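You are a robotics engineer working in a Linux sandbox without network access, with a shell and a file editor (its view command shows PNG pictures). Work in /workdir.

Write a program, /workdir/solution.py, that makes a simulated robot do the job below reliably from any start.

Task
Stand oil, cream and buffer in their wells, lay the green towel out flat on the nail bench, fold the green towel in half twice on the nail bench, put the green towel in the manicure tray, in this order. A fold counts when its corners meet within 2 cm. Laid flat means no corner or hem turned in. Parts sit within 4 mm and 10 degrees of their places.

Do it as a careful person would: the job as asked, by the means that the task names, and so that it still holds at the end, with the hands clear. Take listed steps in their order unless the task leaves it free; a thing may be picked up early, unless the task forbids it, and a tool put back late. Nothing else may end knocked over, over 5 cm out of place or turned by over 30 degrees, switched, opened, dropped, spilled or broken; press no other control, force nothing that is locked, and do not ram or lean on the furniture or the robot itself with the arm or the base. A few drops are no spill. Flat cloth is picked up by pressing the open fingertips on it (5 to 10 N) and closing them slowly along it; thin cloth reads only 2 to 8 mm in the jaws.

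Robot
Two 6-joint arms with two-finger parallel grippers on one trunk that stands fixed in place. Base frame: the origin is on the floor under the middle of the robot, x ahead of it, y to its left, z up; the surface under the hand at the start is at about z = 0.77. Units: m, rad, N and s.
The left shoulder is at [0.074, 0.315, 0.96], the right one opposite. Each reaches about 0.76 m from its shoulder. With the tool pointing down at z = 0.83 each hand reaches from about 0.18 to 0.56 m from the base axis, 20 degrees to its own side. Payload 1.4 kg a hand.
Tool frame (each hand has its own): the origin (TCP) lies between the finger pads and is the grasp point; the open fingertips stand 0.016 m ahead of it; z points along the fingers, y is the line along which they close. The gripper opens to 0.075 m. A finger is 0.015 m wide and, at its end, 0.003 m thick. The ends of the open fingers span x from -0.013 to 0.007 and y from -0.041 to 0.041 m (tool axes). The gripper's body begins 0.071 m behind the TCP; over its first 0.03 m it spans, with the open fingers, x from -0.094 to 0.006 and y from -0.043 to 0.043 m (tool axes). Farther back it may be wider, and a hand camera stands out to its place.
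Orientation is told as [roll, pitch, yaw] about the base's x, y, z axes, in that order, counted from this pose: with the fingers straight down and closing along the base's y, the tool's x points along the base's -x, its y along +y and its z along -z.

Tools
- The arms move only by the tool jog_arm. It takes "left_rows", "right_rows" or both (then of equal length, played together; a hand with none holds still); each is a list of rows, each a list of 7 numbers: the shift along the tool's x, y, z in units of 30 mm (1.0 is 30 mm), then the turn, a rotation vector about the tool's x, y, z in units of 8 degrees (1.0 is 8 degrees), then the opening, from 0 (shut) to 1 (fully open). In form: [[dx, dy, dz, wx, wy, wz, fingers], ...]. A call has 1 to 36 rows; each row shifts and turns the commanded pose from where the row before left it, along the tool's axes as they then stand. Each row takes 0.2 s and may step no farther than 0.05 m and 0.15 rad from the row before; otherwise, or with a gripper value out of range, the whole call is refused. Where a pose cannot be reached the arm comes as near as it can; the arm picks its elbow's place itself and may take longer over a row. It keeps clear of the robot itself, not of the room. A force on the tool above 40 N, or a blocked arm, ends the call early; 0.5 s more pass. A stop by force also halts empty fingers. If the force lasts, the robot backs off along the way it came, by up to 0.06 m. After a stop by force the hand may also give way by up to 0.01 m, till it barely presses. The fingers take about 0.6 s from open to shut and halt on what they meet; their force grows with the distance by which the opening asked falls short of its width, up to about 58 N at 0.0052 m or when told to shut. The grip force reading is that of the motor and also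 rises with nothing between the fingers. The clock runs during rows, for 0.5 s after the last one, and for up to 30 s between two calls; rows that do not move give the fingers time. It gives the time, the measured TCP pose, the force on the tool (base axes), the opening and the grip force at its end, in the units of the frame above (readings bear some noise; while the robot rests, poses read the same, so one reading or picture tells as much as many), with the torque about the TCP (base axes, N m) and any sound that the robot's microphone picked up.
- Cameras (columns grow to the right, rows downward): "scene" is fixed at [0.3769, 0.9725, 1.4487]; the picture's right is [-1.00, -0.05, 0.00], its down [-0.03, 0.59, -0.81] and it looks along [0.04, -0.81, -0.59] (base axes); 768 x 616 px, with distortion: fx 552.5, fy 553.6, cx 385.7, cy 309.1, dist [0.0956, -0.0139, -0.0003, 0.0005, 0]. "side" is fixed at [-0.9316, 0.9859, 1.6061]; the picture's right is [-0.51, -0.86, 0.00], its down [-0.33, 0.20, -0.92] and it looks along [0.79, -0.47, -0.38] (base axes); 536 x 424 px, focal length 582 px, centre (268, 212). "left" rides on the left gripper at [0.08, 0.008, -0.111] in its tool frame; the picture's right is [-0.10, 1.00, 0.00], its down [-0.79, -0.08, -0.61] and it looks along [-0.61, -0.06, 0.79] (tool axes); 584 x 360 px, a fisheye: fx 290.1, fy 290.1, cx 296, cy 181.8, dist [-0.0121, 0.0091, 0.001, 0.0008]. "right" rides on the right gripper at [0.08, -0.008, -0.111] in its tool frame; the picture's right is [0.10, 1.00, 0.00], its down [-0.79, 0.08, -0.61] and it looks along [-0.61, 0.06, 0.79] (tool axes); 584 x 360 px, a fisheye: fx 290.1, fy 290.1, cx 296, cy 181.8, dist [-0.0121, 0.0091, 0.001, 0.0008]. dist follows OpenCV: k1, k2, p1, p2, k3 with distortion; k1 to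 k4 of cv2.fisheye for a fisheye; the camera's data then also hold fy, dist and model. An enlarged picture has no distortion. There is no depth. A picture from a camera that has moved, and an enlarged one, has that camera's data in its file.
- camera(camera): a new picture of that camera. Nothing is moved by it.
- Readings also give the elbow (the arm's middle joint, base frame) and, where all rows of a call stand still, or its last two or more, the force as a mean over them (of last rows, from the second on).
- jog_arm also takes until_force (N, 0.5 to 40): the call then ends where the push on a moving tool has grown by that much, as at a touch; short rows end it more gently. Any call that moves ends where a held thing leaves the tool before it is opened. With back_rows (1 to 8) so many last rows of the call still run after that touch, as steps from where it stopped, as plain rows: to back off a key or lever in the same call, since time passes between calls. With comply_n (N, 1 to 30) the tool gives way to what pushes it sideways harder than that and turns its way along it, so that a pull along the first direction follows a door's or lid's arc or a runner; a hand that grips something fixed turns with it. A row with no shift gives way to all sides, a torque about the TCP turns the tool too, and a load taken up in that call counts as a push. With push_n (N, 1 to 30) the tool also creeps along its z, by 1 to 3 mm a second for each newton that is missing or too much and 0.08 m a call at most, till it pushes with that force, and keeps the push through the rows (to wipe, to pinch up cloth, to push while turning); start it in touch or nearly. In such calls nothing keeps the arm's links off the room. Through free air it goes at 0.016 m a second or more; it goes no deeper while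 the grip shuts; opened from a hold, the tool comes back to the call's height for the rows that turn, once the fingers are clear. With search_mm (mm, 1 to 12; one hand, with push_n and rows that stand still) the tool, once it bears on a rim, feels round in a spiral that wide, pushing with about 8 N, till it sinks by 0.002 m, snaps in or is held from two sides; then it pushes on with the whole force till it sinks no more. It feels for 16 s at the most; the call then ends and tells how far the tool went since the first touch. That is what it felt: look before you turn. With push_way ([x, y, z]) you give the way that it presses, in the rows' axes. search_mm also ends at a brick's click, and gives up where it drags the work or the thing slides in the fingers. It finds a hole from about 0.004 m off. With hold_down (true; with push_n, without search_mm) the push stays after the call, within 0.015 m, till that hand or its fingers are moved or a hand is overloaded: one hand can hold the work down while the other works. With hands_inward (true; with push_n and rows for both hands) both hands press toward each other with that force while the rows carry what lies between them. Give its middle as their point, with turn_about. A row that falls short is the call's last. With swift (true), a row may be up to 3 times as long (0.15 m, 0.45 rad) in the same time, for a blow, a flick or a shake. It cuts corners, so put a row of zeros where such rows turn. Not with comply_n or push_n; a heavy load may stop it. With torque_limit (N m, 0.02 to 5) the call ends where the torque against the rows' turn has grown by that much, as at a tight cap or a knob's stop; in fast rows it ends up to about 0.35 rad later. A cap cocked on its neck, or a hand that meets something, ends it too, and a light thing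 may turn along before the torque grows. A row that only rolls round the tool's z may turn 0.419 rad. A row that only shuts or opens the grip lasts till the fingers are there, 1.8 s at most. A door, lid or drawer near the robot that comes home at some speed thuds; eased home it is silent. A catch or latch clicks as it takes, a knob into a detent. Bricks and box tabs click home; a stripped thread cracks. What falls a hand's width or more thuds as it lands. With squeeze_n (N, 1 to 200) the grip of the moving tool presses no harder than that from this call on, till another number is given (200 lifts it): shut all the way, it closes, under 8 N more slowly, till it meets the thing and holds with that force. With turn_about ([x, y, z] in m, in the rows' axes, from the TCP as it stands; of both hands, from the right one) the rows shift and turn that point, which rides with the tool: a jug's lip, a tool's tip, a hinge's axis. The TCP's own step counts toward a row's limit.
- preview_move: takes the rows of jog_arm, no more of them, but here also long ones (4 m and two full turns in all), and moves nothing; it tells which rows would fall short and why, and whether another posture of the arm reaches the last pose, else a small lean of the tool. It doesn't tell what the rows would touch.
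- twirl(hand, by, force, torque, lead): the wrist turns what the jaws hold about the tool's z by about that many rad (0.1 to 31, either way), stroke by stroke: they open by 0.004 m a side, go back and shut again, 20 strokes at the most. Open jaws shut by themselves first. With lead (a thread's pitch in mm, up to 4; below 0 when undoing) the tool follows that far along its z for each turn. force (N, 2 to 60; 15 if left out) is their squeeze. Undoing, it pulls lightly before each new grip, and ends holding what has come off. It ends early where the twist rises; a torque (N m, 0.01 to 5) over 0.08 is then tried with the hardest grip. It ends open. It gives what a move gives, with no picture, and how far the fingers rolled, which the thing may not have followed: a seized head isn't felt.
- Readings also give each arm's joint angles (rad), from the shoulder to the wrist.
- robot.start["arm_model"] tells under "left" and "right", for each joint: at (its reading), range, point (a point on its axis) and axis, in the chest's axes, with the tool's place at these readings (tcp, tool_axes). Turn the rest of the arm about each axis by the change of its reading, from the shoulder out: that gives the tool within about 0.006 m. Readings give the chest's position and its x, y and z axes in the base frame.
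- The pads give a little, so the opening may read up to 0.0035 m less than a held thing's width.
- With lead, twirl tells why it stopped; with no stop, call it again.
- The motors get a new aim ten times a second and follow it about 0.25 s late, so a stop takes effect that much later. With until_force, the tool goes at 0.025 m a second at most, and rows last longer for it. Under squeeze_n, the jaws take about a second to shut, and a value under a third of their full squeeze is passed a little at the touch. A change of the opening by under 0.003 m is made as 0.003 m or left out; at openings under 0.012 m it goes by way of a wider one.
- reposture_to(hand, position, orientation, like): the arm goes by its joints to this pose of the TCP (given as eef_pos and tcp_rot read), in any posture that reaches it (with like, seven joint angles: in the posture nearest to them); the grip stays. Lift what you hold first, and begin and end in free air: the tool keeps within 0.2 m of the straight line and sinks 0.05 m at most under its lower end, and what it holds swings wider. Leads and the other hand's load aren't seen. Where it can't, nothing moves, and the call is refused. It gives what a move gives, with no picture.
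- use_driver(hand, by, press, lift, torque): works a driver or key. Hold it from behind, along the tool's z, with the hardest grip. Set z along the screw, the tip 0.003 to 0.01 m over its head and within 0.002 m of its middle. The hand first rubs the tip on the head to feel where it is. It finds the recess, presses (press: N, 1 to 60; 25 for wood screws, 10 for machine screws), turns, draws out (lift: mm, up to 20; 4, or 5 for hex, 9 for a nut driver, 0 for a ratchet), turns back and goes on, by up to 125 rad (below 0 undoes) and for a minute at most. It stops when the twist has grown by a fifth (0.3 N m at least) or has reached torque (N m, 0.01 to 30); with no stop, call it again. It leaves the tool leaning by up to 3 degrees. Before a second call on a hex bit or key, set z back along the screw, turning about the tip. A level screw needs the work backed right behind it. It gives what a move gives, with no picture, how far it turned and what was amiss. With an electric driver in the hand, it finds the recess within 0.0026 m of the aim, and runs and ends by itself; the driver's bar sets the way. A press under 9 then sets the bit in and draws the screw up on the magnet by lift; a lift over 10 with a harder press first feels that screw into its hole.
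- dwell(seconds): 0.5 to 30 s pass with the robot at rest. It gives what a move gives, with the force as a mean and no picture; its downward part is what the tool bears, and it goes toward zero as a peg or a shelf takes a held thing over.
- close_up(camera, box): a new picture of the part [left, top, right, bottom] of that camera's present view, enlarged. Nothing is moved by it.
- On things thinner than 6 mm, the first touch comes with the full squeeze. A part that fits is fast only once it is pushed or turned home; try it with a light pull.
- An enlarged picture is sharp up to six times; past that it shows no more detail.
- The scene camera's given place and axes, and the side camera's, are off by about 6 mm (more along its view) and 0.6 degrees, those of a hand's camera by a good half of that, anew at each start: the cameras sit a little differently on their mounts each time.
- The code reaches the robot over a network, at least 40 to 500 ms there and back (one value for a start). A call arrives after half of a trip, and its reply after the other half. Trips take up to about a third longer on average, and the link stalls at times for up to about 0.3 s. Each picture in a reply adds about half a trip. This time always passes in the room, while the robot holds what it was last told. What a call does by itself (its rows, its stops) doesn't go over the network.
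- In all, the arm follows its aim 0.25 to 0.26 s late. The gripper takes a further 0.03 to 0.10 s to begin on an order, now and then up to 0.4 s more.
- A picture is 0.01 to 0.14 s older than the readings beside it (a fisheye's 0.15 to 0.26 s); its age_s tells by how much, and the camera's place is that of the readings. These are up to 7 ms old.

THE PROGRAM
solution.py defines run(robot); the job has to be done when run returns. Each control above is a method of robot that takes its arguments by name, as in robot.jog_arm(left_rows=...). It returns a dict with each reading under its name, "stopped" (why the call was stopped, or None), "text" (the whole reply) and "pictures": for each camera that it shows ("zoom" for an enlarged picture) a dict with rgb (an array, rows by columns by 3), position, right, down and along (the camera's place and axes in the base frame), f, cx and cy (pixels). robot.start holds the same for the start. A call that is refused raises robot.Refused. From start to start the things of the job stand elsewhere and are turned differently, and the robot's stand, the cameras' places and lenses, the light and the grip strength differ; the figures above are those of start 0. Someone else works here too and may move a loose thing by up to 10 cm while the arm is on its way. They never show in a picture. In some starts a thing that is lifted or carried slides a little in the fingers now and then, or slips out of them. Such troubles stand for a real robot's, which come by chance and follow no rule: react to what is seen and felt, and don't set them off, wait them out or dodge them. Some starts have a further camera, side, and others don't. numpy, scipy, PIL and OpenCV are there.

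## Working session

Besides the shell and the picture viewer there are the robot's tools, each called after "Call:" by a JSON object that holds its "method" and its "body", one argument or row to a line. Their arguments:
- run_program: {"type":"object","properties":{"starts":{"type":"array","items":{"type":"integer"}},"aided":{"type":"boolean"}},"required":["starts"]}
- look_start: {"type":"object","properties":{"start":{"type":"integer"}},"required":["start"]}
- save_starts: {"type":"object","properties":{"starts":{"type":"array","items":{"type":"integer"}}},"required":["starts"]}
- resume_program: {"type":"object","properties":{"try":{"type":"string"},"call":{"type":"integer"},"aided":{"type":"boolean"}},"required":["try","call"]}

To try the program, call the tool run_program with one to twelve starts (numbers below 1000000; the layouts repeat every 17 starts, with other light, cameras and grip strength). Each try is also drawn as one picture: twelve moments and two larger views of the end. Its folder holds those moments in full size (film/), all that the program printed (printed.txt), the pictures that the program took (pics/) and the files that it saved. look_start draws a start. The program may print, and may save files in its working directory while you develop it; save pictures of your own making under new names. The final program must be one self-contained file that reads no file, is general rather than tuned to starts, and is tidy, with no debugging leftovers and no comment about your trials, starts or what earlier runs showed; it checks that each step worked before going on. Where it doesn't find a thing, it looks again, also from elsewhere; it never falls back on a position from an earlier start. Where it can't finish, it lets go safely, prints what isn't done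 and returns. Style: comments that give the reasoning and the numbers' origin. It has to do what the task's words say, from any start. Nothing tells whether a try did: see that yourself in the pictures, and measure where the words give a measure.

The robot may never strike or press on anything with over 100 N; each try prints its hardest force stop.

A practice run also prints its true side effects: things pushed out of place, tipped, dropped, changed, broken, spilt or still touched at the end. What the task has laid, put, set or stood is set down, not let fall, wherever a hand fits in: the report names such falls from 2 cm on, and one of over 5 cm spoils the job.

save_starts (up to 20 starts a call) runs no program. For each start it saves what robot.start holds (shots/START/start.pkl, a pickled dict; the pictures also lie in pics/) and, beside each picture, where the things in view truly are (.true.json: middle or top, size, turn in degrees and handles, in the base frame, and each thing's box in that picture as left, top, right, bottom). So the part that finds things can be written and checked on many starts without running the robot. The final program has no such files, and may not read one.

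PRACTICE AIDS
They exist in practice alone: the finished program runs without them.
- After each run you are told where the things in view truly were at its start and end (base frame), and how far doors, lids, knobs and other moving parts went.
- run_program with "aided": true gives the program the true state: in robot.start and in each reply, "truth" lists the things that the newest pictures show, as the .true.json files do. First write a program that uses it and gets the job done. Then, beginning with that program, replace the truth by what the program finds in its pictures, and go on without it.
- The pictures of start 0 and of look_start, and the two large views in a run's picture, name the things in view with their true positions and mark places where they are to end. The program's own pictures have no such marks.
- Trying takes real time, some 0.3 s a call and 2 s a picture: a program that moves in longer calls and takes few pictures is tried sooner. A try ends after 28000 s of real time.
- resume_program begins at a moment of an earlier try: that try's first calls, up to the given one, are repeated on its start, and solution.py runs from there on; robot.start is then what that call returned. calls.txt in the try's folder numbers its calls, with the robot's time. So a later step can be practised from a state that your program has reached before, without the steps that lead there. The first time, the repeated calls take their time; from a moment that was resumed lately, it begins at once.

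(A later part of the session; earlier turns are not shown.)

```bash
cd /workdir; cat src/a_head.py src/b_arm.py src/c_rig.py
```

```text
"""Stand oil, cream and buffer in their wells; lay the green towel flat, fold it twice, put it in the tray."""
import copy
import itertools

import cv2
import numpy as np
from scipy import ndimage
from scipy.optimize import least_squares
from scipy.spatial.transform import Rotation

BENCH_Z = 0.77      # the task's height of the bench; the calibration makes it exact
UP = np.array([0.0, 0.0, 1.0])
DOWN = np.diag([-1.0, 1.0, -1.0])   # the tool's axes at roll = pitch = yaw = 0
TIP = np.array([0.0, 0.0, 0.016])   # the fingertips, in the tool's axes
HANDS = ("left", "right")


class Trouble(Exception):
    """A step cannot be completed."""


class Lost(Trouble):
    """A thing is not where it should be, or no longer in the fingers: the step has to start afresh."""


def unit(v):
    v = np.asarray(v, float)
    return v / (np.linalg.norm(v, axis=-1, keepdims=True) + 1e-12)


def wrap(angle, period=2 * np.pi):
    return (angle + period / 2) % period - period / 2


def rot_x(a):
    c, s = np.cos(a), np.sin(a)
    return np.array([[1, 0, 0], [0, c, -s], [0, s, c]])


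def rot_y(a):
    c, s = np.cos(a), np.sin(a)
    return np.array([[c, 0, s], [0, 1, 0], [-s, 0, c]])


def rot_z(a):
    c, s = np.cos(a), np.sin(a)
    return np.array([[c, -s, 0], [s, c, 0], [0, 0, 1]])


def rot_vec(w):
    return Rotation.from_rotvec(w).as_matrix()


def vec_of(R):
    return Rotation.from_matrix(R).as_rotvec()


def aim(yaw=0.0, lean=0.0, roll=0.0):
    """Tool axes: rolled about the fingers' own line, leant away from the camera's side, then yawed."""
    return rot_z(yaw) @ rot_y(-lean) @ rot_z(roll) @ DOWN


def at(xy, z):
    return np.array([xy[0], xy[1], z], float)


def heading(v):
    return np.arctan2(v[1], v[0])


def way(angle):
    return np.array([np.cos(angle), np.sin(angle)])


def dist(a, b):
    return float(np.linalg.norm(np.asarray(a, float) - np.asarray(b, float)))


# ---------------------------------------------------------------------------------------------- arms

class Chain:
    """Closed-form kinematics of one arm, with its sizes taken from the robot's own arm model.

    The joints are a turret, three parallel pitch joints, a side tilt and a roll whose axis meets the tilt's.
    Angles count from: arm plane ahead, upper arm upright, each link in line with the one before it.
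    """

    USED = [0, 1, 3, 4, 5, 6]   # the model lists a seventh joint that does not move

    def __init__(self, model, chest):
        point = np.array(model["point"])[self.USED] + chest
        axis = unit(np.array(model["axis"])[self.USED])
        tcp, R = np.array(model["tcp"]) + chest, np.array(model["tool_axes"]).T
        wrist = point[5] + axis[5] * np.dot(point[4] - point[5], axis[5])
        self.base = at(point[0], point[1][2])
        self.ahead = dist(point[1][:2], point[0][:2])
        self.links = [dist(point[1], point[2]), dist(point[2], point[3]), dist(point[3], wrist)]
        self.tcp = R.T @ (tcp - wrist)
        q = self.solve(tcp, R)
        self.sign = np.sign(np.sum(self.jacobian(q)[3:].T * axis, axis=1))
        self.zero = q - self.sign * np.array(model["at"])[self.USED]
        self.low, self.high = np.sort(self.sign[:, None] * np.array(model["range"])[self.USED]
                                      + self.zero[:, None], axis=1).T

    def angles(self, readings):
        return self.sign * np.array(readings)[self.USED] + self.zero

    def frames(self, q):
        """The joints' points from the turret to the wrist, and the axes of the last link and of the tool."""
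        turret = rot_z(q[0])
        points = [self.base, self.base + turret[:, 0] * self.ahead]
        for length, pitch in zip(self.links, np.cumsum(q[1:4])):
            link = turret @ rot_y(pitch)
            points.append(points[-1] + link[:, 2] * length)
        return points, link, link @ rot_x(q[4]) @ rot_z(q[5])

    def pose(self, q):
        points, _, R = self.frames(q)
        return points[-1] + R @ self.tcp, R

    def jacobian(self, q):
        points, link, R = self.frames(q)
        axes = np.array([UP, link[:, 1], link[:, 1], link[:, 1], link[:, 0], R[:, 2]])
        levers = points[-1] + R @ self.tcp - np.array(points + points[-1:])
        return np.vstack([np.cross(axes, levers).T, axes.T])

    def solve(self, p, R):
        """Elbow-up angles for a pose; beyond the reach the elbow's angle comes out negative."""
        wrist = p - R @ self.tcp - self.base
        turret = heading(wrist)
        M = rot_z(-turret) @ R
        pitch = np.arctan2(M[0, 2], M[2, 2]) % (2 * np.pi)
        N = rot_y(-pitch) @ M
        a, b, c = self.links
        x = np.hypot(wrist[0], wrist[1]) - self.ahead - c * np.sin(pitch)
        z = wrist[2] - c * np.cos(pitch)
        cos_elbow = (x * x + z * z - a * a - b * b) / (2 * a * b)
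        elbow = np.arccos(max(cos_elbow, -1.0)) if cos_elbow <= 1 else 1 - cos_elbow
        shoulder = np.arctan2(x, z) - np.arctan2(b * np.sin(elbow), a + b * np.cos(elbow))
        return np.array([turret, shoulder, elbow, wrap(pitch - shoulder - elbow),
                         np.arctan2(-N[1, 2], N[2, 2]), np.arctan2(-N[0, 1], N[0, 0])])


def hand_blocks(gap):
    """Corners (tool axes) of convex blocks round each finger, the body, the wrist and the camera.

    Sizes are the task's, with the fingers' taper and the camera's box taken from pictures.
    """
    finger = np.array([[0.007, 0, 0.016], [-0.013, 0, 0.016], [0.007, 0.004, 0.016], [-0.013, 0.004, 0.016],
                       [0, 0, -0.071], [-0.085, 0, -0.071], [-0.005, 0.03, -0.06], [-0.08, 0.03, -0.06]])
    boxes = [((0.006, -0.094), (-0.046, 0.046), (-0.071, -0.101)), ((-0.008, -0.08), (-0.036, 0.036), (-0.101, -0.2)),
             ((0.07, 0.092), (-0.018, 0.018), (-0.101, -0.123)), ((0.0, 0.07), (-0.012, 0.012), (-0.11, -0.125))]
    return ([(finger + [0, gap / 2, 0]) * [1, side, 1] for side in (-1, 1)]
            + [np.array(list(itertools.product(*box))) for box in boxes])


def hand_points(p, R, gap):
    """Points, a centimetre apart at the most, on all edges and diagonals of the hand's blocks."""
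    first, second = np.triu_indices(8, 1)
    t = np.linspace(0, 1, 11)[:, None, None]
    return p + np.vstack([(t * b[first] + (1 - t) * b[second]).reshape(-1, 3) for b in hand_blocks(gap)]) @ R.T


class Solid:
    """An upright obstacle: a rectangle of these half sides, rounded out by a radius, up to a top."""

    def __init__(self, xy, top, half=(0.0, 0.0), yaw=0.0, radius=0.0):
        self.xy, self.top, self.half, self.R, self.radius = np.array(xy[:2]), top, half, rot_z(yaw)[:2, :2], radius

    def distance(self, points):
        beside = np.maximum(abs((points[:, :2] - self.xy) @ self.R) - self.half, 0)
        return np.maximum(np.hypot(*beside.T) - self.radius, points[:, 2] - self.top).min()


def clearance(points, solids):
    return min((solid.distance(points) for solid in solids), default=1.0)


HAND = np.vstack(hand_blocks(0.075))
# The wrist's motor, from the wrist's point and in the last link's axes, as measured in pictures of the arm.
MOTOR = np.array(list(itertools.product((-0.105, 0.035), (-0.036, 0.036), (-0.04, 0.04))))


class Arm:
    """One arm: what it reads, where it truly is, and what it was last told.

    The readings differ from the truth by an offset in each joint and a shift of the whole arm, both found by
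    calibrate(). Friction makes each joint rest a little behind its command, on the side it came from.
    """

    PLAY = np.array([5, 17, 18, 14, 12, 11]) * 1e-3     # rad: measured lag of each joint behind its command
    SAG = np.array([0, 2, -5, 2, 0, 0]) * 1e-3          # rad: the part of that lag that gravity gives
    MARGIN = np.array([0.1, 0.1, 0.1, 0.05, 0.1, 0.06])  # rad kept from the joints' ends, room for the lead
    STRAIGHT = 0.25                                     # rad: a straighter elbow is too near the singularity

    def __init__(self, name, start):
        self.name = name
        self.side = 1 if name == "left" else -1
        self.chain = Chain(start["arm_model"][name], np.array(start["chest position"]))
        self.offset, self.shift = np.zeros(6), np.zeros(3)
        self.mount_turn, self.mount_shift = np.zeros(3), np.zeros(3)
        self.fence = np.array([9.0, 9.0])   # the near right corner (x, y) of the ground that the mirror takes
        self.sides = np.zeros(6)            # the side of its play on which each joint's command lies
        self.read(start)
        self.command = self.q.copy()
        self.grip = min(self.gap / 0.075, 1.0)

    def read(self, reply):
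        self.reading = (np.array(reply[self.name + "_eef_pos"]),
                        Rotation.from_euler("xyz", reply[self.name + "_tcp_rot"]).as_matrix() @ DOWN)
        self.q = self.chain.angles(reply[self.name + "_joint angles"])
        p, R = self.chain.pose(self.q)
        # The pose is read with more digits than the angles, so it refines them.
        miss = np.r_[self.reading[0] - p, 0.2 * vec_of(self.reading[1] @ R.T)]
        J = self.chain.jacobian(self.q) * np.array([1, 1, 1, 0.2, 0.2, 0.2])[:, None]
        self.q = self.q + np.linalg.solve(J.T @ J + 0.002 * np.eye(6), J.T @ miss)
        self.gap = reply[self.name + "_opening"]
        self.force = np.array(reply[self.name + "_contact_force"])

    def pose(self, q=None):
        """The true pose of the TCP."""
        p, R = self.chain.pose((self.q if q is None else q) + self.offset)
        return p + self.shift, R

    def solve(self, p, R):
        """The readings at which the TCP truly has this pose."""
        return self.chain.solve(np.asarray(p) - self.shift, R) - self.offset

    def trespass(self, q):
        """How far the hand or the wrist reaches over the fence, whose side slants so that paths can round it."""
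        points, link, R = self.chain.frames(q + self.offset)
        body = points[-1] + self.shift + np.vstack([(self.chain.tcp + HAND) @ R.T, MOTOR @ link.T])
        return np.max(body[:, 0] - self.fence[0] - 2 * np.maximum(self.fence[1] - body[:, 1], 0))

    def room(self, p, R):
        """How far (rad) the pose keeps from the joints' limits and the fence; negative if it is not to be had."""
        q = self.solve(p, R)
        joints = min(np.min(q - self.chain.low - self.MARGIN), np.min(self.chain.high - self.MARGIN - q),
                     q[2] - self.STRAIGHT)
        return joints if joints < 0 else min(joints, -5 * self.trespass(q))

    def outward(self, p):
        """The heading from the turret to a point: the yaw at which the arm reaches farthest."""
        return heading(np.asarray(p)[:2] - self.chain.base[:2])

    def least_lean(self, p, yaw, least=0.0, most=1.6):
        """The smallest lean at which the tool reaches p with this yaw, or None."""
        for lean in np.arange(least, most + 1e-6, 0.025):
            if self.room(p, aim(yaw, lean)) > 0.02:
                return lean
        return None

    def tool_at(self, tip, yaw, least=0.0):
        """Axes that bring the fingertips to a place, as upright as may be; the yaw gives way if it must."""
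        out = self.outward(tip)
        for share in (1, 0.8, 0.6, 0.4, 0.2, 0):
            for lean in np.arange(least, 1.6, 0.025):
                R = aim(out + share * wrap(yaw - out), lean)
                # Leant far over, the camera hangs lower than the fingertips.
                if self.room(tip - R @ TIP, R) > 0.02 and tip[2] + (R @ [0.092, 0, -0.117])[2] > BENCH_Z + 0.012:
                    return R
        raise Lost("a place is out of the %s arm's reach" % self.name)

    def view_of(self, xy, yaw):
        """A pose from which the hand's camera sees a place on the bench from 0.3 m above it."""
        for lean, ahead in itertools.product(np.arange(0, 1.0, 0.05), (0.36, 0.2)):
            R = aim(yaw, lean)
            # Up to 0.55 rad ahead of the fingers' own line, nothing of the hand is in the camera's way.
            p = at(xy[:2] - way(yaw) * 0.3 * np.tan(lean + ahead), BENCH_Z + 0.3) - R @ [0.08, 0, -0.111]
            if self.room(p, R) > 0.02:
                return p, R
        raise Lost("the %s hand cannot look there" % self.name)

    def yaw(self):
        return heading(self.pose()[1][:, 1]) - np.pi / 2

    def lean(self):
        return np.arccos(np.clip(-self.pose()[1][2, 2], -1, 1))

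    def tip(self):
        p, R = self.pose()
        return p + R @ TIP

    def lead(self, path):
        """Commands for a path of angles: each joint is told to run ahead by its play, the way it moves."""
        ahead = np.clip(self.command - self.q - self.SAG, -1.4 * self.PLAY, 1.4 * self.PLAY)
        before, commands = self.q, []
        for q in path:
            step = q - before
            goal = np.sign(step) * np.maximum(0.85 * self.PLAY, np.sign(step) * ahead)
            ahead = ahead + np.clip(goal - ahead, -8 * abs(step), 8 * abs(step))
            commands.append(self.limited(q + ahead + self.SAG))
            before = q
        return commands

    def limited(self, q):
        return np.clip(q, np.maximum(self.chain.low + 0.015, [-9, -9, 0.12, -9, -9, -9]), self.chain.high - 0.015)

    def row(self, q0, q1, grip):
        (p0, R0), (p1, R1) = self.chain.pose(q0), self.chain.pose(q1)
        return [*(R0.T @ (p1 - p0) / 0.03).tolist(), *(np.degrees(vec_of(R0.T @ R1)) / 8).tolist(), float(grip)]


class Rig:
    """Both arms and the cameras, in true base coordinates."""

    ROW_TIME = 0.2

    def __init__(self, robot):
        self.robot = robot
        self.left, self.right = self.arms = [Arm(name, robot.start) for name in HANDS]
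        self.scene_turn, self.scene_shift = np.zeros(3), np.zeros(3)
        self.scene_frame = View(robot.start["pictures"]["scene"])
        self.reply = robot.start

    def other(self, arm):
        return self.right if arm is self.left else self.left

    def take(self, reply):
        self.reply = reply
        for arm in self.arms:
            arm.read(reply)

    def play(self, commands, grips=None, **options):
        """Send joint commands, one per row. Returns None, or why the call ended early."""
        count = max(len(c) for c in commands.values())
        plan = {arm: [arm.command] + list(c) + [c[-1]] * (count - len(c)) for arm, c in commands.items()}
        rows = {arm: [] for arm in plan}
        ends = []
        for k in range(count):
            # A row may be 0.05 m and 0.15 rad long; both hands' rows are split alike to stay in step.
            whole = [arm.row(qs[k], qs[k + 1], 0) for arm, qs in plan.items()]
            parts = int(max(max(np.linalg.norm(r[:3]) * 0.03 / 0.047, np.linalg.norm(r[3:6]) * 8 / 8.2)
                            for r in whole)) + 1
            for part in range(parts):
                ends.append({arm: qs[k] + (qs[k + 1] - qs[k]) * (part + 1) / parts for arm, qs in plan.items()})
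                for arm, qs in plan.items():
                    grip = grips[arm][k] if grips and arm in grips else arm.grip
                    rows[arm].append(arm.row(qs[k] + (qs[k + 1] - qs[k]) * part / parts, ends[-1][arm], grip))
        for first in range(0, len(ends), 36):
            last = min(first + 36, len(ends))
            self.take(self.robot.jog_arm(**{arm.name + "_rows": r[first:last] for arm, r in rows.items()}, **options))
            short = [value for key, value in self.reply.items() if "out of reach" in key]
            for arm in plan:
                arm.command, arm.grip = ends[last - 1][arm], rows[arm][last - 1][6]
            if self.reply["stopped"] or short:
                # The robot has put the command back to about where the tool is.
                for arm in plan:
                    arm.command = arm.q + arm.SAG
                log("stopped:", self.reply["stopped"] or short)
                return self.reply["stopped"] or short[0]
        return None

    def follow(self, paths, rest=1, free=True, **options):
        """Run paths of joint angles, one set per row, with the lead that cancels friction."""
        commands = {arm: arm.lead(list(path) + [path[-1]] * rest) for arm, path in paths.items()}
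        before = {arm: arm.q for arm in paths}
        stopped = self.play(commands, **options)
        if free and not stopped:
            for arm, path in paths.items():
                # A joint that ended in a clear move rests one play behind its command. That tells where the
                # command really is, which stops and pushes change without saying by how much.
                step = path[-1] - ([before[arm]] + list(path))[max(len(path) - 3, 0)]
                likely = arm.q + arm.SAG + np.sign(step) * arm.PLAY
                arm.command = arm.command + 0.6 * (abs(step) > 0.02) * (likely - arm.command)
                arm.sides = np.clip((arm.command - arm.q - arm.SAG) / arm.PLAY, -1, 1)
        return stopped

    def move(self, goals, speed=0.2, joints=False, **options):
        """Move to a pose (position, axes), or through a list of poses, for each arm in goals, in step."""
        goals = {arm: [arm.pose()] + (goal if isinstance(goal, list) else [goal]) for arm, goal in goals.items()}
        legs = max(len(g) for g in goals.values()) - 1
        goals = {arm: g + [g[-1]] * (legs + 1 - len(g)) for arm, g in goals.items()}
        lengths = [max(max(dist(g[k][0], g[k + 1][0]), 0.3 * np.linalg.norm(vec_of(g[k][1].T @ g[k + 1][1])))
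                       for g in goals.values()) + 1e-6 for k in range(legs)]
        marks = np.r_[0, np.cumsum(lengths)]
        count = int(np.ceil(marks[-1] / (speed * self.ROW_TIME)))
        paths = {arm: [] for arm in goals}
        for s in np.interp(np.linspace(0, marks[-1], count + 1)[1:], marks, np.arange(legs + 1)):
            k = min(int(s), legs - 1)
            for arm, g in goals.items():
                (p0, R0), (p1, R1), t = g[k], g[k + 1], s - k
                if joints:
                    q = (1 - t) * arm.solve(p0, R0) + t * arm.solve(p1, R1)
                else:
                    q = arm.solve((1 - t) * np.asarray(p0) + t * np.asarray(p1), R0 @ rot_vec(t * vec_of(R0.T @ R1)))
                over = arm.trespass(q)
                if over > 0:
                    p, R = arm.pose(q)
                    q = arm.solve(p - [over, 0, 0], R)
                paths[arm].append(q)
        for arm, path in paths.items():
            beyond = max(np.abs(arm.limited(q) - q).max() for q in path)
            if beyond > 0.06:
                raise Lost("a pose is out of the %s arm's reach" % arm.name)
            paths[arm] = [arm.limited(q) for q in path]
        return self.follow(paths, **options)

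    def settle(self, goals, within=0.002, tries=4):
        """Repeat small corrections until each tool is within this distance of its goal; a degree counts as 1 mm."""
        for _ in range(tries):
            off = {arm: (p, R) for arm, (p, R) in goals.items()
                   if max(dist(arm.pose()[0], p), 0.057 * np.linalg.norm(vec_of(arm.pose()[1].T @ R))) > within}
            if not off or self.move(off, speed=0.1):
                return

    def inch(self, arm, steps):
        """Urge some joints on by a few mrad and let the others rest. Joints stick and slip, so this has to be repeated."""
        sides = np.sign(steps)
        self.play({arm: [arm.command + 0.6 * arm.PLAY * (sides - arm.sides) + steps] * 2})
        arm.sides = sides

    def fingers(self, openings, rows=1, **options):
        """Set the fingers (1 is fully open) over so many rows, without moving."""
        return self.play({arm: [arm.command] * rows for arm in openings},
                         {arm: np.linspace(arm.grip, to, rows + 1)[1:] for arm, to in openings.items()}, **options)

    def park(self, *arms):
        """Swing the arms out to the sides, behind the bench's front edge, where they hide nothing."""
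        goals = {}
        for arm in arms or self.arms:
            goal = np.array([0.2, 0.53 * arm.side, 1.02]), aim(0.9 * arm.side, 0.25)
            if dist(arm.pose()[0], goal[0]) > 0.03:
                goals[arm] = goal
        if goals:
            self.travel(goals)

    def travel(self, goals, height=0.94, **options):
        """Go to far poses by way of a height that clears everything on the bench in front of the mirror."""
        paths = {}
        for arm, (p1, R1) in goals.items():
            p0, R0 = arm.pose()
            paths[arm] = [self.raised(arm, p0, R0, height), self.raised(arm, p1, R1, height), (p1, R1)]
        return self.move(paths, joints=True, speed=0.22, **options)

    @staticmethod
    def raised(arm, p, R, height):
        """The pose lifted to a height; leant outward and drawn in as far as the arm needs to get there."""
        if p[2] >= height:
            return p, R
        out = at(unit((p - arm.chain.base)[:2]), 0)
        for more in np.linspace(0, 1, 21):
            for back in np.linspace(0, 0.1 * more, 3):
                pose = at(p, height) - back * out, rot_vec(more * np.cross(out, UP)) @ R
                if arm.room(*pose) > 0:
                    return pose
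        return p, R

    def look(self, arm=None, at_points=None):
        """A picture from an arm's camera or the scene camera, enlarged to these points if some are given."""
        name = arm.name if arm else "scene"
        if at_points is None:
            picture = self.robot.camera(camera=name)["pictures"][name]
        else:
            frame = self.placed(self.scene_frame.copy(), None) if arm is None else self.hand_frame(arm)
            uv, size = frame.project(at_points), np.array(frame.rgb.shape[1::-1])
            low, high = np.clip(uv.min(0), 0, size - 60), np.clip(uv.max(0), 60, size)
            box = [int(low[0]), int(low[1]), int(high[0]), int(high[1])]
            picture = self.robot.close_up(camera=name, box=box)["pictures"]["zoom"]
        return self.placed(View(picture), arm)

    def hand_frame(self, arm):
        """The view that the arm's camera has now, without taking a picture."""
        start = self.robot.start
        view = View(start["pictures"][arm.name])
        p, R = Arm(arm.name, start).reading
        view.p, view.R = arm.reading[0] + arm.reading[1] @ R.T @ (view.p - p), arm.reading[1] @ R.T @ view.R
        return self.placed(view, arm)

    def placed(self, view, arm):
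        """Put a picture's camera where the calibration says it truly is."""
        view.arm = arm
        if arm is None:
            view.given = view.p, view.R
        else:
            p, R = arm.reading
            view.q, view.given = arm.q, (R.T @ (view.p - p), R.T @ view.R)
        view.p, view.R = self.camera_pose(view)
        view.hands = [(a.pose(), a.gap) for a in self.arms]
        return view

    def camera_pose(self, view):
        p, R = view.given
        if view.arm is None:
            return p + self.scene_shift, rot_vec(self.scene_turn) @ R
        tcp, axes = view.arm.pose(view.q)
        return tcp + axes @ (p + view.arm.mount_shift), axes @ rot_vec(view.arm.mount_turn) @ R
```

```bash
cd /workdir; cat src/d_view.py src/g_bench.py src/h_cloth.py src/i_pinch.py
```

```text
# ------------------------------------------------------------------------------------------- pictures

class View:
    """A picture with its camera: p is the camera's place, the columns of R are its right, down and along."""

    def __init__(self, picture):
        self.picture, self.rgb = picture, picture["rgb"]
        self.p = np.array(picture["position"], float)
        self.R = Rotation.from_matrix(np.array([picture[k] for k in ("right", "down", "along")]).T).as_matrix()
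        self.f = np.array([picture["f"], picture.get("fy", picture["f"])])
        self.c = np.array([picture["cx"], picture["cy"]])
        self.model, self.k = picture.get("model"), picture.get("dist")

    def copy(self):
        return View(self.picture)

    def pixels(self, c):
        """Pixels of points given in the camera's own axes."""
        k = self.k
        if self.model == "fisheye":
            r = np.hypot(c[..., 0], c[..., 1]) + 1e-12
            t = np.arctan2(r, c[..., 2])
            t2 = t * t
            xy = c[..., :2] * (t * (1 + t2 * (k[0] + t2 * (k[1] + t2 * (k[2] + t2 * k[3])))) / r)[..., None]
        else:
            xy = c[..., :2] / np.maximum(c[..., 2:], 1e-6)
            if self.model == "radial":
                x, y = xy[..., 0], xy[..., 1]
                r2 = np.minimum(x * x + y * y, 2.0)
                g = 1 + r2 * (k[0] + r2 * (k[1] + r2 * k[4]))
                xy = np.stack([x * g + 2 * k[2] * x * y + k[3] * (r2 + 2 * x * x),
                               y * g + k[2] * (r2 + 2 * y * y) + 2 * k[3] * x * y], -1)
        return xy * self.f + self.c

    def project(self, points):
        return self.pixels((np.asarray(points, float) - self.p) @ self.R)

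    def rays(self, uv):
        """Unit directions, in base axes, of the rays through pixels."""
        goal = (np.asarray(uv, float) - self.c) / self.f
        xy = goal.copy()
        for _ in range(8):
            if self.model == "fisheye":
                t = np.linalg.norm(xy, axis=-1, keepdims=True)
                c = np.concatenate([unit(xy) * np.sin(t), np.cos(t)], -1)
            else:
                c = np.concatenate([xy, np.ones_like(xy[..., :1])], -1)
            xy = xy + goal - (self.pixels(c) - self.c) / self.f
        return unit(c) @ self.R.T

    def on_level(self, uv, z):
        """Where the rays through pixels meet the level z."""
        d = self.rays(uv)
        return self.p + d * (z - self.p[2]) / d[..., 2:]

    def sees(self, points, border=0):
        uv, size = self.project(points), np.array(self.rgb.shape[1::-1])
        return np.all((uv >= border) & (uv <= size - 1 - border), axis=-1)

    def hidden(self, surely=False):
        """The pixels that a hand may cover, or surely does, or that lie outside a fisheye's circle."""
        mask = np.zeros(self.rgb.shape[:2], np.uint8)
        for (p, R), gap in self.hands:
            for block in hand_blocks(gap):
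                c = (p + block @ R.T - self.p) @ self.R
                if c[:, 2].min() > 0.01:
                    cv2.fillConvexPoly(mask, cv2.convexHull(np.clip(self.pixels(c), -5e3, 5e3).astype(np.int32)), 1)
        # The blocks are a few pixels off; what is as dark as the hand and close to them belongs to it too.
        grown = lambda image, size: cv2.dilate(image.astype(np.uint8), np.ones((size, size), np.uint8)) > 0
        red = blurred(self.rgb, 1.0)[..., 0]
        dark = (np.ptp(blurred(self.rgb, 1.0), axis=-1) < 0.25 * red + 4) & (red < 0.5 * np.percentile(red, 80))
        mask = grown(dark & grown(mask, 9), 3) if surely else grown(mask, 7) | grown(dark & grown(mask, 31), 7)
        if self.model == "fisheye":
            rows, columns = np.indices(mask.shape)
            mask |= np.hypot(columns - self.c[0], rows - self.c[1]) > self.f[0]
        return mask


def sample(image, uv, outside=0.0):
    """Bilinear values of an image at an array of pixels."""
    uv = np.clip(uv, -1e4, 1e4).astype(np.float32)
    shape, count = uv.shape[:-1], uv[..., 0].size
    flat = np.concatenate([uv.reshape(-1, 2), np.zeros((-count % 1024, 2), np.float32)]).reshape(-1, 1024, 2)
    values = cv2.remap(image, flat, None, cv2.INTER_LINEAR, borderMode=cv2.BORDER_CONSTANT,
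                       borderValue=(outside,) * 4)
    return values.reshape((-1,) + image.shape[2:])[:count].reshape(shape + image.shape[2:])


def blurred(image, sigma):
    return cv2.GaussianBlur(image.astype(np.float32), (0, 0), sigma)


class Plan:
    """A grid on a level, for maps as seen from above: rows run along x, columns along y."""

    def __init__(self, low, high, step):
        self.low, self.step = np.array(low, float), step
        self.xy = np.stack(np.meshgrid(np.arange(low[0], high[0], step), np.arange(low[1], high[1], step),
                                       indexing="ij"), -1)
        self.shape = self.xy.shape[:2]

    def points(self, z):
        return np.concatenate([self.xy, np.full(self.shape + (1,), z)], -1)

    def draw(self, view, image, z, outside=0.0):
        return sample(image, view.project(self.points(z)), outside)

    def place(self, cells):
        """Base x, y of cells given as (row, column)."""
        return self.low + np.asarray(cells, float) * self.step

    def value(self, image, xy, outside=0.0):
        return sample(image.astype(np.float32), ((np.asarray(xy)[..., :2] - self.low) / self.step)[..., ::-1], outside)



class Bench:
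    """The free stretch of bench to the right of the tray.

    A place on it is given as u from the front edge, v to the left of its middle and h above it.
    """

    def __init__(self, views, tray):
        plan = Plan(tray.p[:2] - [0.3, 0.9], tray.p[:2] + [0.3, 0.1], 0.002)
        xs, ys = plan.xy[:, 0, 0], plan.xy[0, :, 1]
        self.tray_side = tray_side = tray.box(0)[:, 1].min()
        beside = (ys < tray_side - 0.02) & (ys > tray_side - 0.3)
        # The bench is a warmer colour than the floor and all that stands on it. Each camera has its own cast,
        # so warmth is counted in units of what that camera sees beside the tray.
        maps = []
        for view in views:
            r, _, b = np.moveaxis(blurred(view.rgb, 1.0), -1, 0)
            warmth = plan.draw(view, np.where(view.hidden(), np.float32("nan"), (r - b) / (r + b + 20)), BENCH_Z, np.nan)
            patch = warmth[abs(xs - tray.p[0] - 0.03) < 0.13][:, beside]
            if np.isfinite(patch).mean() > 0.1:
                maps.append(warmth / np.nanmedian(patch))
        maps = np.array(maps)
        rise = np.nansum(np.clip(maps[:, 3:] - maps[:, :-3], -0.3, 0.3)[:, :, beside], axis=(0, 2))
        self.edge = xs[np.argmax(rise * (xs[3:] < tray.p[0] - 0.1))] + 1.5 * plan.step
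        # A tall thing hides bench from some cameras only, so a spot is bare if any of them sees it bare.
        bare = np.nan_to_num(maps).max(0) > 0.72
        taken = lambda near, far: bare[(xs > self.edge + near) & (xs < self.edge + far)].mean(0) < 0.4
        right = ys[taken(0.26, 0.32) & (ys < tray_side - 0.1)].max(initial=ys[0])
        self.middle = min((right + tray_side) / 2, right + 0.24)
        # The blurriest picture sets each border, about 1 cm inside the mirror's foot.
        self.mirror_end = ys[taken(0.335, 0.385) & (ys > self.middle)].min(initial=ys[-1]) - 0.02
        # The dust extractor is 75 mm high, and its knob reaches to 0.22 m from the edge.
        self.extractor = Solid([self.edge + 0.33, right - 0.15], BENCH_Z + 0.075, (0.11, 0.153))

    def place(self, u, v, h=0.0):
        return np.array([self.edge + u, self.middle + v, BENCH_Z + h])


# -------------------------------------------------------------------------------------- seeing the towel

LONG, SHORT = 0.40, 0.27    # the towel's sides, measured in pictures of it lying flat
CLOTH_Z = BENCH_Z + 0.003   # the top of one layer


def greenness(view):
    """Above zero on the towel. Its green exceeds its red by 6 to 25 %; on wood, white and grey it does not."""
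    r, g, b = np.moveaxis(blurred(view.rgb, 0.8), -1, 0)
    return np.minimum((g - r) / (g + r + 20), (g - b) / (g + b + 20) + 0.02) - 0.02


class Cloth:
    """The towel's outline from above, as far as some pictures show it."""

    plan = Plan((0.12, -0.72), (0.9, 0.66), 0.0015)

    def __init__(self, views, z=CLOTH_Z):
        # Each spot is taken from the nearest camera that sees it.
        nearest, green = np.full(self.plan.shape, np.inf), np.full(self.plan.shape, np.nan)
        for view in views:
            image = self.plan.draw(view, np.where(view.hidden(), np.float32("nan"), greenness(view)), z, np.nan)
            away = np.where(np.isnan(image), np.inf, np.linalg.norm(self.plan.xy - view.p[:2], axis=-1))
            green, nearest = np.where(away < nearest, image, green), np.minimum(away, nearest)
        self.views, self.z = views, z  #DEV
        self.unseen = ndimage.binary_dilation(np.isnan(green), iterations=2)
        green = ndimage.binary_opening(green > 0, iterations=1)
        # A finger may cut the towel in two in the picture, so pieces count as one across narrow hidden strips.
        near = ndimage.distance_transform_edt(~green) < 0.03 / self.plan.step
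        labels, count = ndimage.label(green | (near & self.unseen))
        sizes = np.bincount(labels[green], minlength=count + 1)
        self.mask = ndimage.binary_fill_holes(green & (labels == np.argmax(sizes)))
        self.area = self.mask.sum() * self.plan.step ** 2
        self.inside = ndimage.distance_transform_edt(self.mask) * self.plan.step
        bare = ndimage.binary_dilation(~self.mask & ~self.unseen, iterations=2)
        self.outline = self.plan.xy[self.mask & bare & (self.inside < 1.1 * self.plan.step)]

    def extreme(self, direction, near=None, within=1.0):
        """The outline's farthest point in a direction, of those within some distance of a place."""
        points = self.outline
        if near is not None:
            points = points[np.linalg.norm(points - near, axis=1) < within]
        if len(points) < 20:
            raise Lost("the towel is not where it was expected")
        reach = points @ unit(direction)
        return points[reach > reach.max() - 0.001].mean(0)

    def border(self, xy, direction, band):
        """Where the towel ends on a line from a place on it, from the outline within a band on either side of it."""
        along, aside = ((self.outline - xy) @ np.c_[direction, way(heading(direction) + np.pi / 2)]).T
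        ends = along[(abs(aside) < band) & (along > 0.02)]
        if len(ends) < 8:
            raise Lost("the towel is not where it was expected")
        return xy + direction * np.median(ends)

    def centre(self, xy, direction, band):
        """The middle between the towel's two borders on a line."""
        return (self.border(xy, direction, band) + self.border(xy, -direction, band)) / 2

    def rectangle(self):
        """The corners of the least rectangle round the towel: near left, near right, far right, far left."""
        if len(self.outline) < 20:
            raise Lost("the towel is not in sight")
        box = cv2.boxPoints(cv2.minAreaRect((self.outline * 1000).astype(np.float32))) / 1000
        box = box[np.argsort([heading(c - box.mean(0)) for c in box])]
        return np.roll(box, -np.argmax(box @ [-1, 1]), axis=0)

    def shortfall(self, corners):
        """How far the bare bench reaches into a rectangle, at the worst place."""
        depth = np.full(self.plan.shape, np.inf)
        for a, b in zip(corners, np.roll(corners, -1, axis=0)):
            depth = np.minimum(depth, (self.plan.xy - a) @ way(heading(b - a) + np.pi / 2))
        return depth[~self.mask & ~self.unseen].max()

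    def is_corner(self, point):
        """Whether the outline makes about a right angle at a point, as a corner that lies free does."""
        ring = [point + radius * way(a) for radius in (0.03, 0.05) for a in np.radians(np.arange(0, 360, 2))]
        angle = 360 * np.mean(self.plan.value(self.mask, ring))
        log('  angle', mm(point), round(angle), 'true off', mm(off_corner(point)))
        return 65 < angle < 110


# ------------------------------------------------------------------------------------- handling the towel

class Hands:
    """The moves that the work on the towel is made of. Places are those of the fingertips."""

    EMPTY = 0.0012      # shut on nothing the jaws read 0; each layer of towel adds 1.8 mm
    MOST_LEAN = 0.75    # rad: with the tips on the bench, more lean would bring the camera within 2 cm of it
    PRESS = 0.014       # the arm gives about 2 mm to a newton, so this much lag is the 5 to 10 N a pinch needs
    OPENING = 0.048     # the towel is too stiff to buckle between fingers much closer than this

    def __init__(self, rig, bench, solids):
        self.rig, self.bench, self.solids = rig, bench, solids
        self.holding = {}   # for each arm that holds the towel: where it was pinched, from the corner
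        self.pinched = {}   # for each arm: where its fingertips last shut

    @staticmethod
    def pose(tip, R):
        return np.asarray(tip) - R @ TIP, R

    def travel(self, goals, height=0.94):
        if self.rig.travel(goals, height=height, rest=2):
            raise Lost("an arm was stopped on its way")

    def survey(self, places, z=CLOTH_Z, yaw=None):
        """Look at a place on the bench with each of these arms, from 0.3 m above it."""
        goals = {}
        for arm, xy in places.items():
            arm.grip, goals[arm] = 1.0, arm.view_of(xy, arm.outward(xy) if yaw is None else yaw)
        self.travel(goals)
        return Cloth([self.rig.look(arm) for arm in goals], z)

    def overview(self):
        """The towel as the scene camera sees it, with the arms out of the way."""
        self.rig.park()
        return Cloth([self.rig.look(None, [self.bench.place(u, v) for u in (-0.05, 0.42) for v in (-0.55, 0.3)])])

    def grasp(self, arm, cloth, point, opening, chord, margin=0.007):
        """A pinch as near to a point as both fingertips still stand on the towel, closing along a chord if it can."""
        around = point + Plan((-0.06, -0.06), (0.06, 0.06), 0.001).xy.reshape(-1, 2)
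        options = []
        for turn in np.radians(np.arange(-60, 61, 15)):
            yaw = wrap(heading(chord) + np.pi / 2 + turn - arm.outward(point), np.pi) + arm.outward(point)
            tips = [around + k * way(yaw + np.pi / 2) * (opening / 2 + 0.002) for k in (-1, 0, 1)]
            inside = np.min([np.minimum(cloth.plan.value(cloth.inside, xy), xy[:, 0] - self.bench.edge - 0.004)
                             for xy in tips], 0)
            far = np.linalg.norm(around - point, axis=1) + (inside < margin)
            xy = around[np.argmin(far)]
            for lean in np.arange(0, self.MOST_LEAN, 0.025) if far.min() < 1 else ():
                poses = [self.pose(at(xy + shift * unit(chord), BENCH_Z + h), aim(yaw, lean))
                         for shift in (0, opening / 2 + 0.01) for h in (-0.01, 0.1)]
                if min(arm.room(*pose) for pose in poses) > 0.02:
                    if clearance(hand_points(poses[0][0] + 0.01 * UP, poses[0][1], opening), self.solids) > 0.004:
                        options.append((far.min() + 0.02 * lean + 0.03 * abs(turn), xy, aim(yaw, lean)))
                    break
        if not options:
            raise Lost("the %s hand finds no pinch there" % arm.name)
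        return min(options, key=lambda option: option[0])[1:]

    def pinch(self, cloth, wanted):
        """Pinch up the towel at corners.

        wanted gives for each arm the corner, the way it points, and the way the towel will be stretched from it.
        """
        rig = self.rig
        for attempt in range(3):
            opening = self.OPENING + 0.01 * attempt
            todo = {arm: want for arm, want in wanted.items() if arm not in self.holding}
            above = {}
            for arm, (corner, _, chord) in todo.items():
                xy, R = self.grasp(arm, cloth, corner, opening, chord)
                arm.grip, above[arm] = opening / 0.075, self.pose(at(xy, BENCH_Z + 0.07), R)
            self.travel(above, 0 if attempt else 0.92)
            plans, offsets = {}, {}
            for arm, (corner, pointing, chord) in todo.items():
                near = Cloth([rig.look(arm)])
                corner = near.extreme(pointing, corner, 0.06)
                xy, R = self.grasp(arm, near, corner, opening, chord)
                # The finger on the towel's side stays put and the other one sweeps the corner toward it.
                sweep = unit(R[:2, 1]) * np.dot(R[:2, 1], unit(chord)) * opening / 2
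                plans[arm], offsets[arm] = (xy, R, sweep), xy + sweep - corner
                log(' corner', arm.name, mm(corner), 'true off', mm(off_corner(corner)), 'pinch off', mm(xy - corner), 'taken', mm(offsets[arm]))
            self.holding.update({arm: offsets[arm] for arm in self.take(plans)})
            if all(arm in self.holding for arm in wanted):
                return
        raise Lost("the towel does not come up in the fingers")

    def take(self, plans, press=PRESS, z=CLOTH_Z, within=0.003):
        """Press the open fingertips on the towel, shut them slowly and lift a little. Returns the arms that hold it.

        plans gives for each arm the place, the tool's axes, and how far the hand moves while it shuts.
        """
        rig = self.rig
        poses = lambda height: {arm: self.pose(at(xy, z + height), R) for arm, (xy, R, _) in plans.items()}
        rig.move(poses(0.015), speed=0.12)
        rig.settle(poses(0.015), within, 2)
        self.press(poses(0), press)
        for a in plans: log(' press', a.name, mm(a.tip() - at(plans[a][0], BENCH_Z)), a.force, 'lean %.0f yaw %.0f open %.0f' % (np.degrees(a.lean()), np.degrees(a.yaw()), a.gap * 1000))
        commands, grips, shares = {}, {}, np.minimum(np.arange(1, 13) / 10, 1)
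        for arm, (_, _, sweep) in plans.items():
            p, R = arm.pose()
            step = arm.solve(p + at(sweep, -0.001), R) - arm.q
            commands[arm] = [arm.command + step * t for t in shares]
            grips[arm] = arm.grip * (1 - shares)
        stopped = rig.play(commands, grips)
        for _ in range(3):
            stopped = stopped and rig.fingers({arm: 0.0 for arm in plans})
        self.pinched = {arm: arm.tip()[:2] for arm in plans}
        for a in plans: log(' shut', a.name, mm(a.tip() - at(plans[a][0], BENCH_Z)), mm(a.gap), snap(rig, 'shut', a))
        rig.move({arm: self.pose(arm.tip() + [0, 0, 0.025], R) for arm, (_, R, _) in plans.items()}, speed=0.1)
        log(' took', [(a.name, mm(a.gap)) for a in plans], tw())
        return [arm for arm in plans if arm.gap > self.EMPTY]

    def press(self, poses, lag):
        """Go down until each tool trails its command by this much, wherever the surface turns out to be."""
        paths = {arm: [arm.solve(p + [0, 0, z], R) for z in np.linspace(0.011, -lag, 6)] for arm, (p, R) in poses.items()}
        self.rig.follow(paths, free=False)
        depth = {arm: lag for arm in poses}
        for _ in range(3):
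            more = {}
            for arm, (p, R) in poses.items():
                missing = lag - (arm.pose()[0][2] - (p[2] - depth[arm]))
                if missing > 0.003:
                    step = arm.solve(p - [0, 0, depth[arm] + missing], R) - arm.solve(p - [0, 0, depth[arm]], R)
                    more[arm], depth[arm] = [arm.command + step] * 2, depth[arm] + missing
            if not more or self.rig.play(more):
                return

    def carry(self, routes, speed=0.2, rest=1):
        """Move the fingertips through places, each given with the yaw wanted there (None: the arm's own line)."""
        goals = {}
        for arm, route in routes.items():
            goals[arm], p0, yaw0, lean0 = [], arm.tip(), arm.yaw(), arm.lean()
            for leg, (p1, yaw1) in enumerate(route):
                yaw1 = yaw0 + wrap((arm.outward(p1) if yaw1 is None else yaw1) - yaw0)
                for t in np.linspace(0, 1, 7)[1:]:
                    tip = p0 + t * (np.asarray(p1) - p0)
                    R = arm.tool_at(tip, yaw0 + t * (yaw1 - yaw0), lean0 * (1 - t) * (leg == 0))
                    goals[arm].append(self.pose(tip, R))
                p0, yaw0 = np.asarray(p1), yaw1
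        self.convey(goals, speed, rest)

    def convey(self, goals, speed, rest=1):
        """Move through poses with the towel in the fingers."""
        stopped = self.rig.move(goals, speed=speed, rest=rest)
        if any(arm.gap < self.EMPTY for arm in self.holding):
            raise Lost("the towel slipped from the fingers")
        if stopped:
            raise Lost("a move with the towel was stopped")

    def steady(self, arm, tips, yaw):
        """The most upright axes with which the fingertips reach all these places, so that what they hold is not tilted."""
        return aim(yaw, self.least_lean(arm, [(tip, yaw, 0.0) for tip in tips]))

    @staticmethod
    def tilted(yaw, lean, tilt):
        """Tool axes that are leant, and then tilted toward the side of the left finger."""
        return rot_z(yaw) @ rot_x(tilt) @ aim(0, lean)

    def least_lean(self, arm, stops):
        """The least lean that does for all these places of the fingertips, each with its yaw and tilt."""
        for lean in np.arange(0, self.MOST_LEAN, 0.025):
            if min(arm.room(*self.pose(tip, self.tilted(yaw, lean, tilt))) for tip, yaw, tilt in stops) > 0.02:
                return lean
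        raise Lost("a place is out of the %s arm's reach" % arm.name)

    def slanted(self, arm, tip, R, least=0.0):
        """The tool's pose with the fingertips at a place, tilted outward from these axes as little as the arm needs."""
        for tilt in np.arange(least, 1.2, 0.02):
            pose = self.pose(tip, rot_y(-tilt) @ R)
            if arm.room(*pose) > 0.02:
                return pose
        raise Lost("a place is out of the %s arm's reach" % arm.name)

    def span(self, length):
        """The distance between the hands at which a hem of this length, held at its corners, is just taut."""
        return length - sum(np.linalg.norm(offset) for offset in self.holding.values())

    def stretched(self, span, stations, speed=0.15, rest=1, middle=0.0):
        """Carry the towel through places (u, h) with the hands side by side, so far apart."""
        # Beyond 0.18 m from the bench's middle a hand would meet the extractor or the tray.
        self.carry({arm: [(self.bench.place(u, middle + arm.side * min(span / 2, 0.18), h), 0.0) for u, h in stations]
                    for arm in self.rig.arms}, speed, rest)

    def release(self, arms, opening=0.026, toward=None, away=(0, 0, 0)):
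        """Open the fingers, draw them away and lift them clear.

        A hand for which toward has a direction moves that way as it opens, so that its other finger stays put.
        """
        rig, commands, grips = self.rig, {}, {}
        for arm in arms:
            p, R = arm.pose()
            side = np.sign(np.dot(R[:, 1], toward[arm])) if toward else 0
            step = arm.solve(p + side * R[:, 1] * opening / 2, R) - arm.q
            commands[arm] = arm.lead([arm.q + step * t for t in np.linspace(0, 1, 6)[1:]])
            grips[arm] = np.linspace(0, opening / 0.075, 6)[1:]
            self.holding.pop(arm, None)
        if rig.play(commands, grips):
            rig.fingers({arm: opening / 0.075 for arm in arms})
        if any(away): log(' open', tw(), snap(rig, 'open', arms[0]))
        poses = {arm: (arm.pose()[0] + away, arm.pose()[1]) for arm in arms}
        rig.move({arm: [(p, R), rig.raised(arm, p, R, p[2] + 0.07)] for arm, (p, R) in poses.items()}, speed=0.15)

    def put_down(self):
        """Lower whatever is still held onto the middle of the bench and let go."""
        self.holding = {arm: np.zeros(2) for arm in self.rig.arms if self.EMPTY < arm.gap < 0.03 and arm.grip < 0.1}
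        arms = list(self.holding)
        if len(arms) == 1:
            self.rig.park(self.rig.other(arms[0]))
        try:
            if arms:
                self.carry({arm: [(self.bench.place(0.14, 0.12 * arm.side, 0.03), None)] for arm in arms})
        except Lost:
            pass    # it is being let go anyway
        if arms:
            self.release(arms)
```

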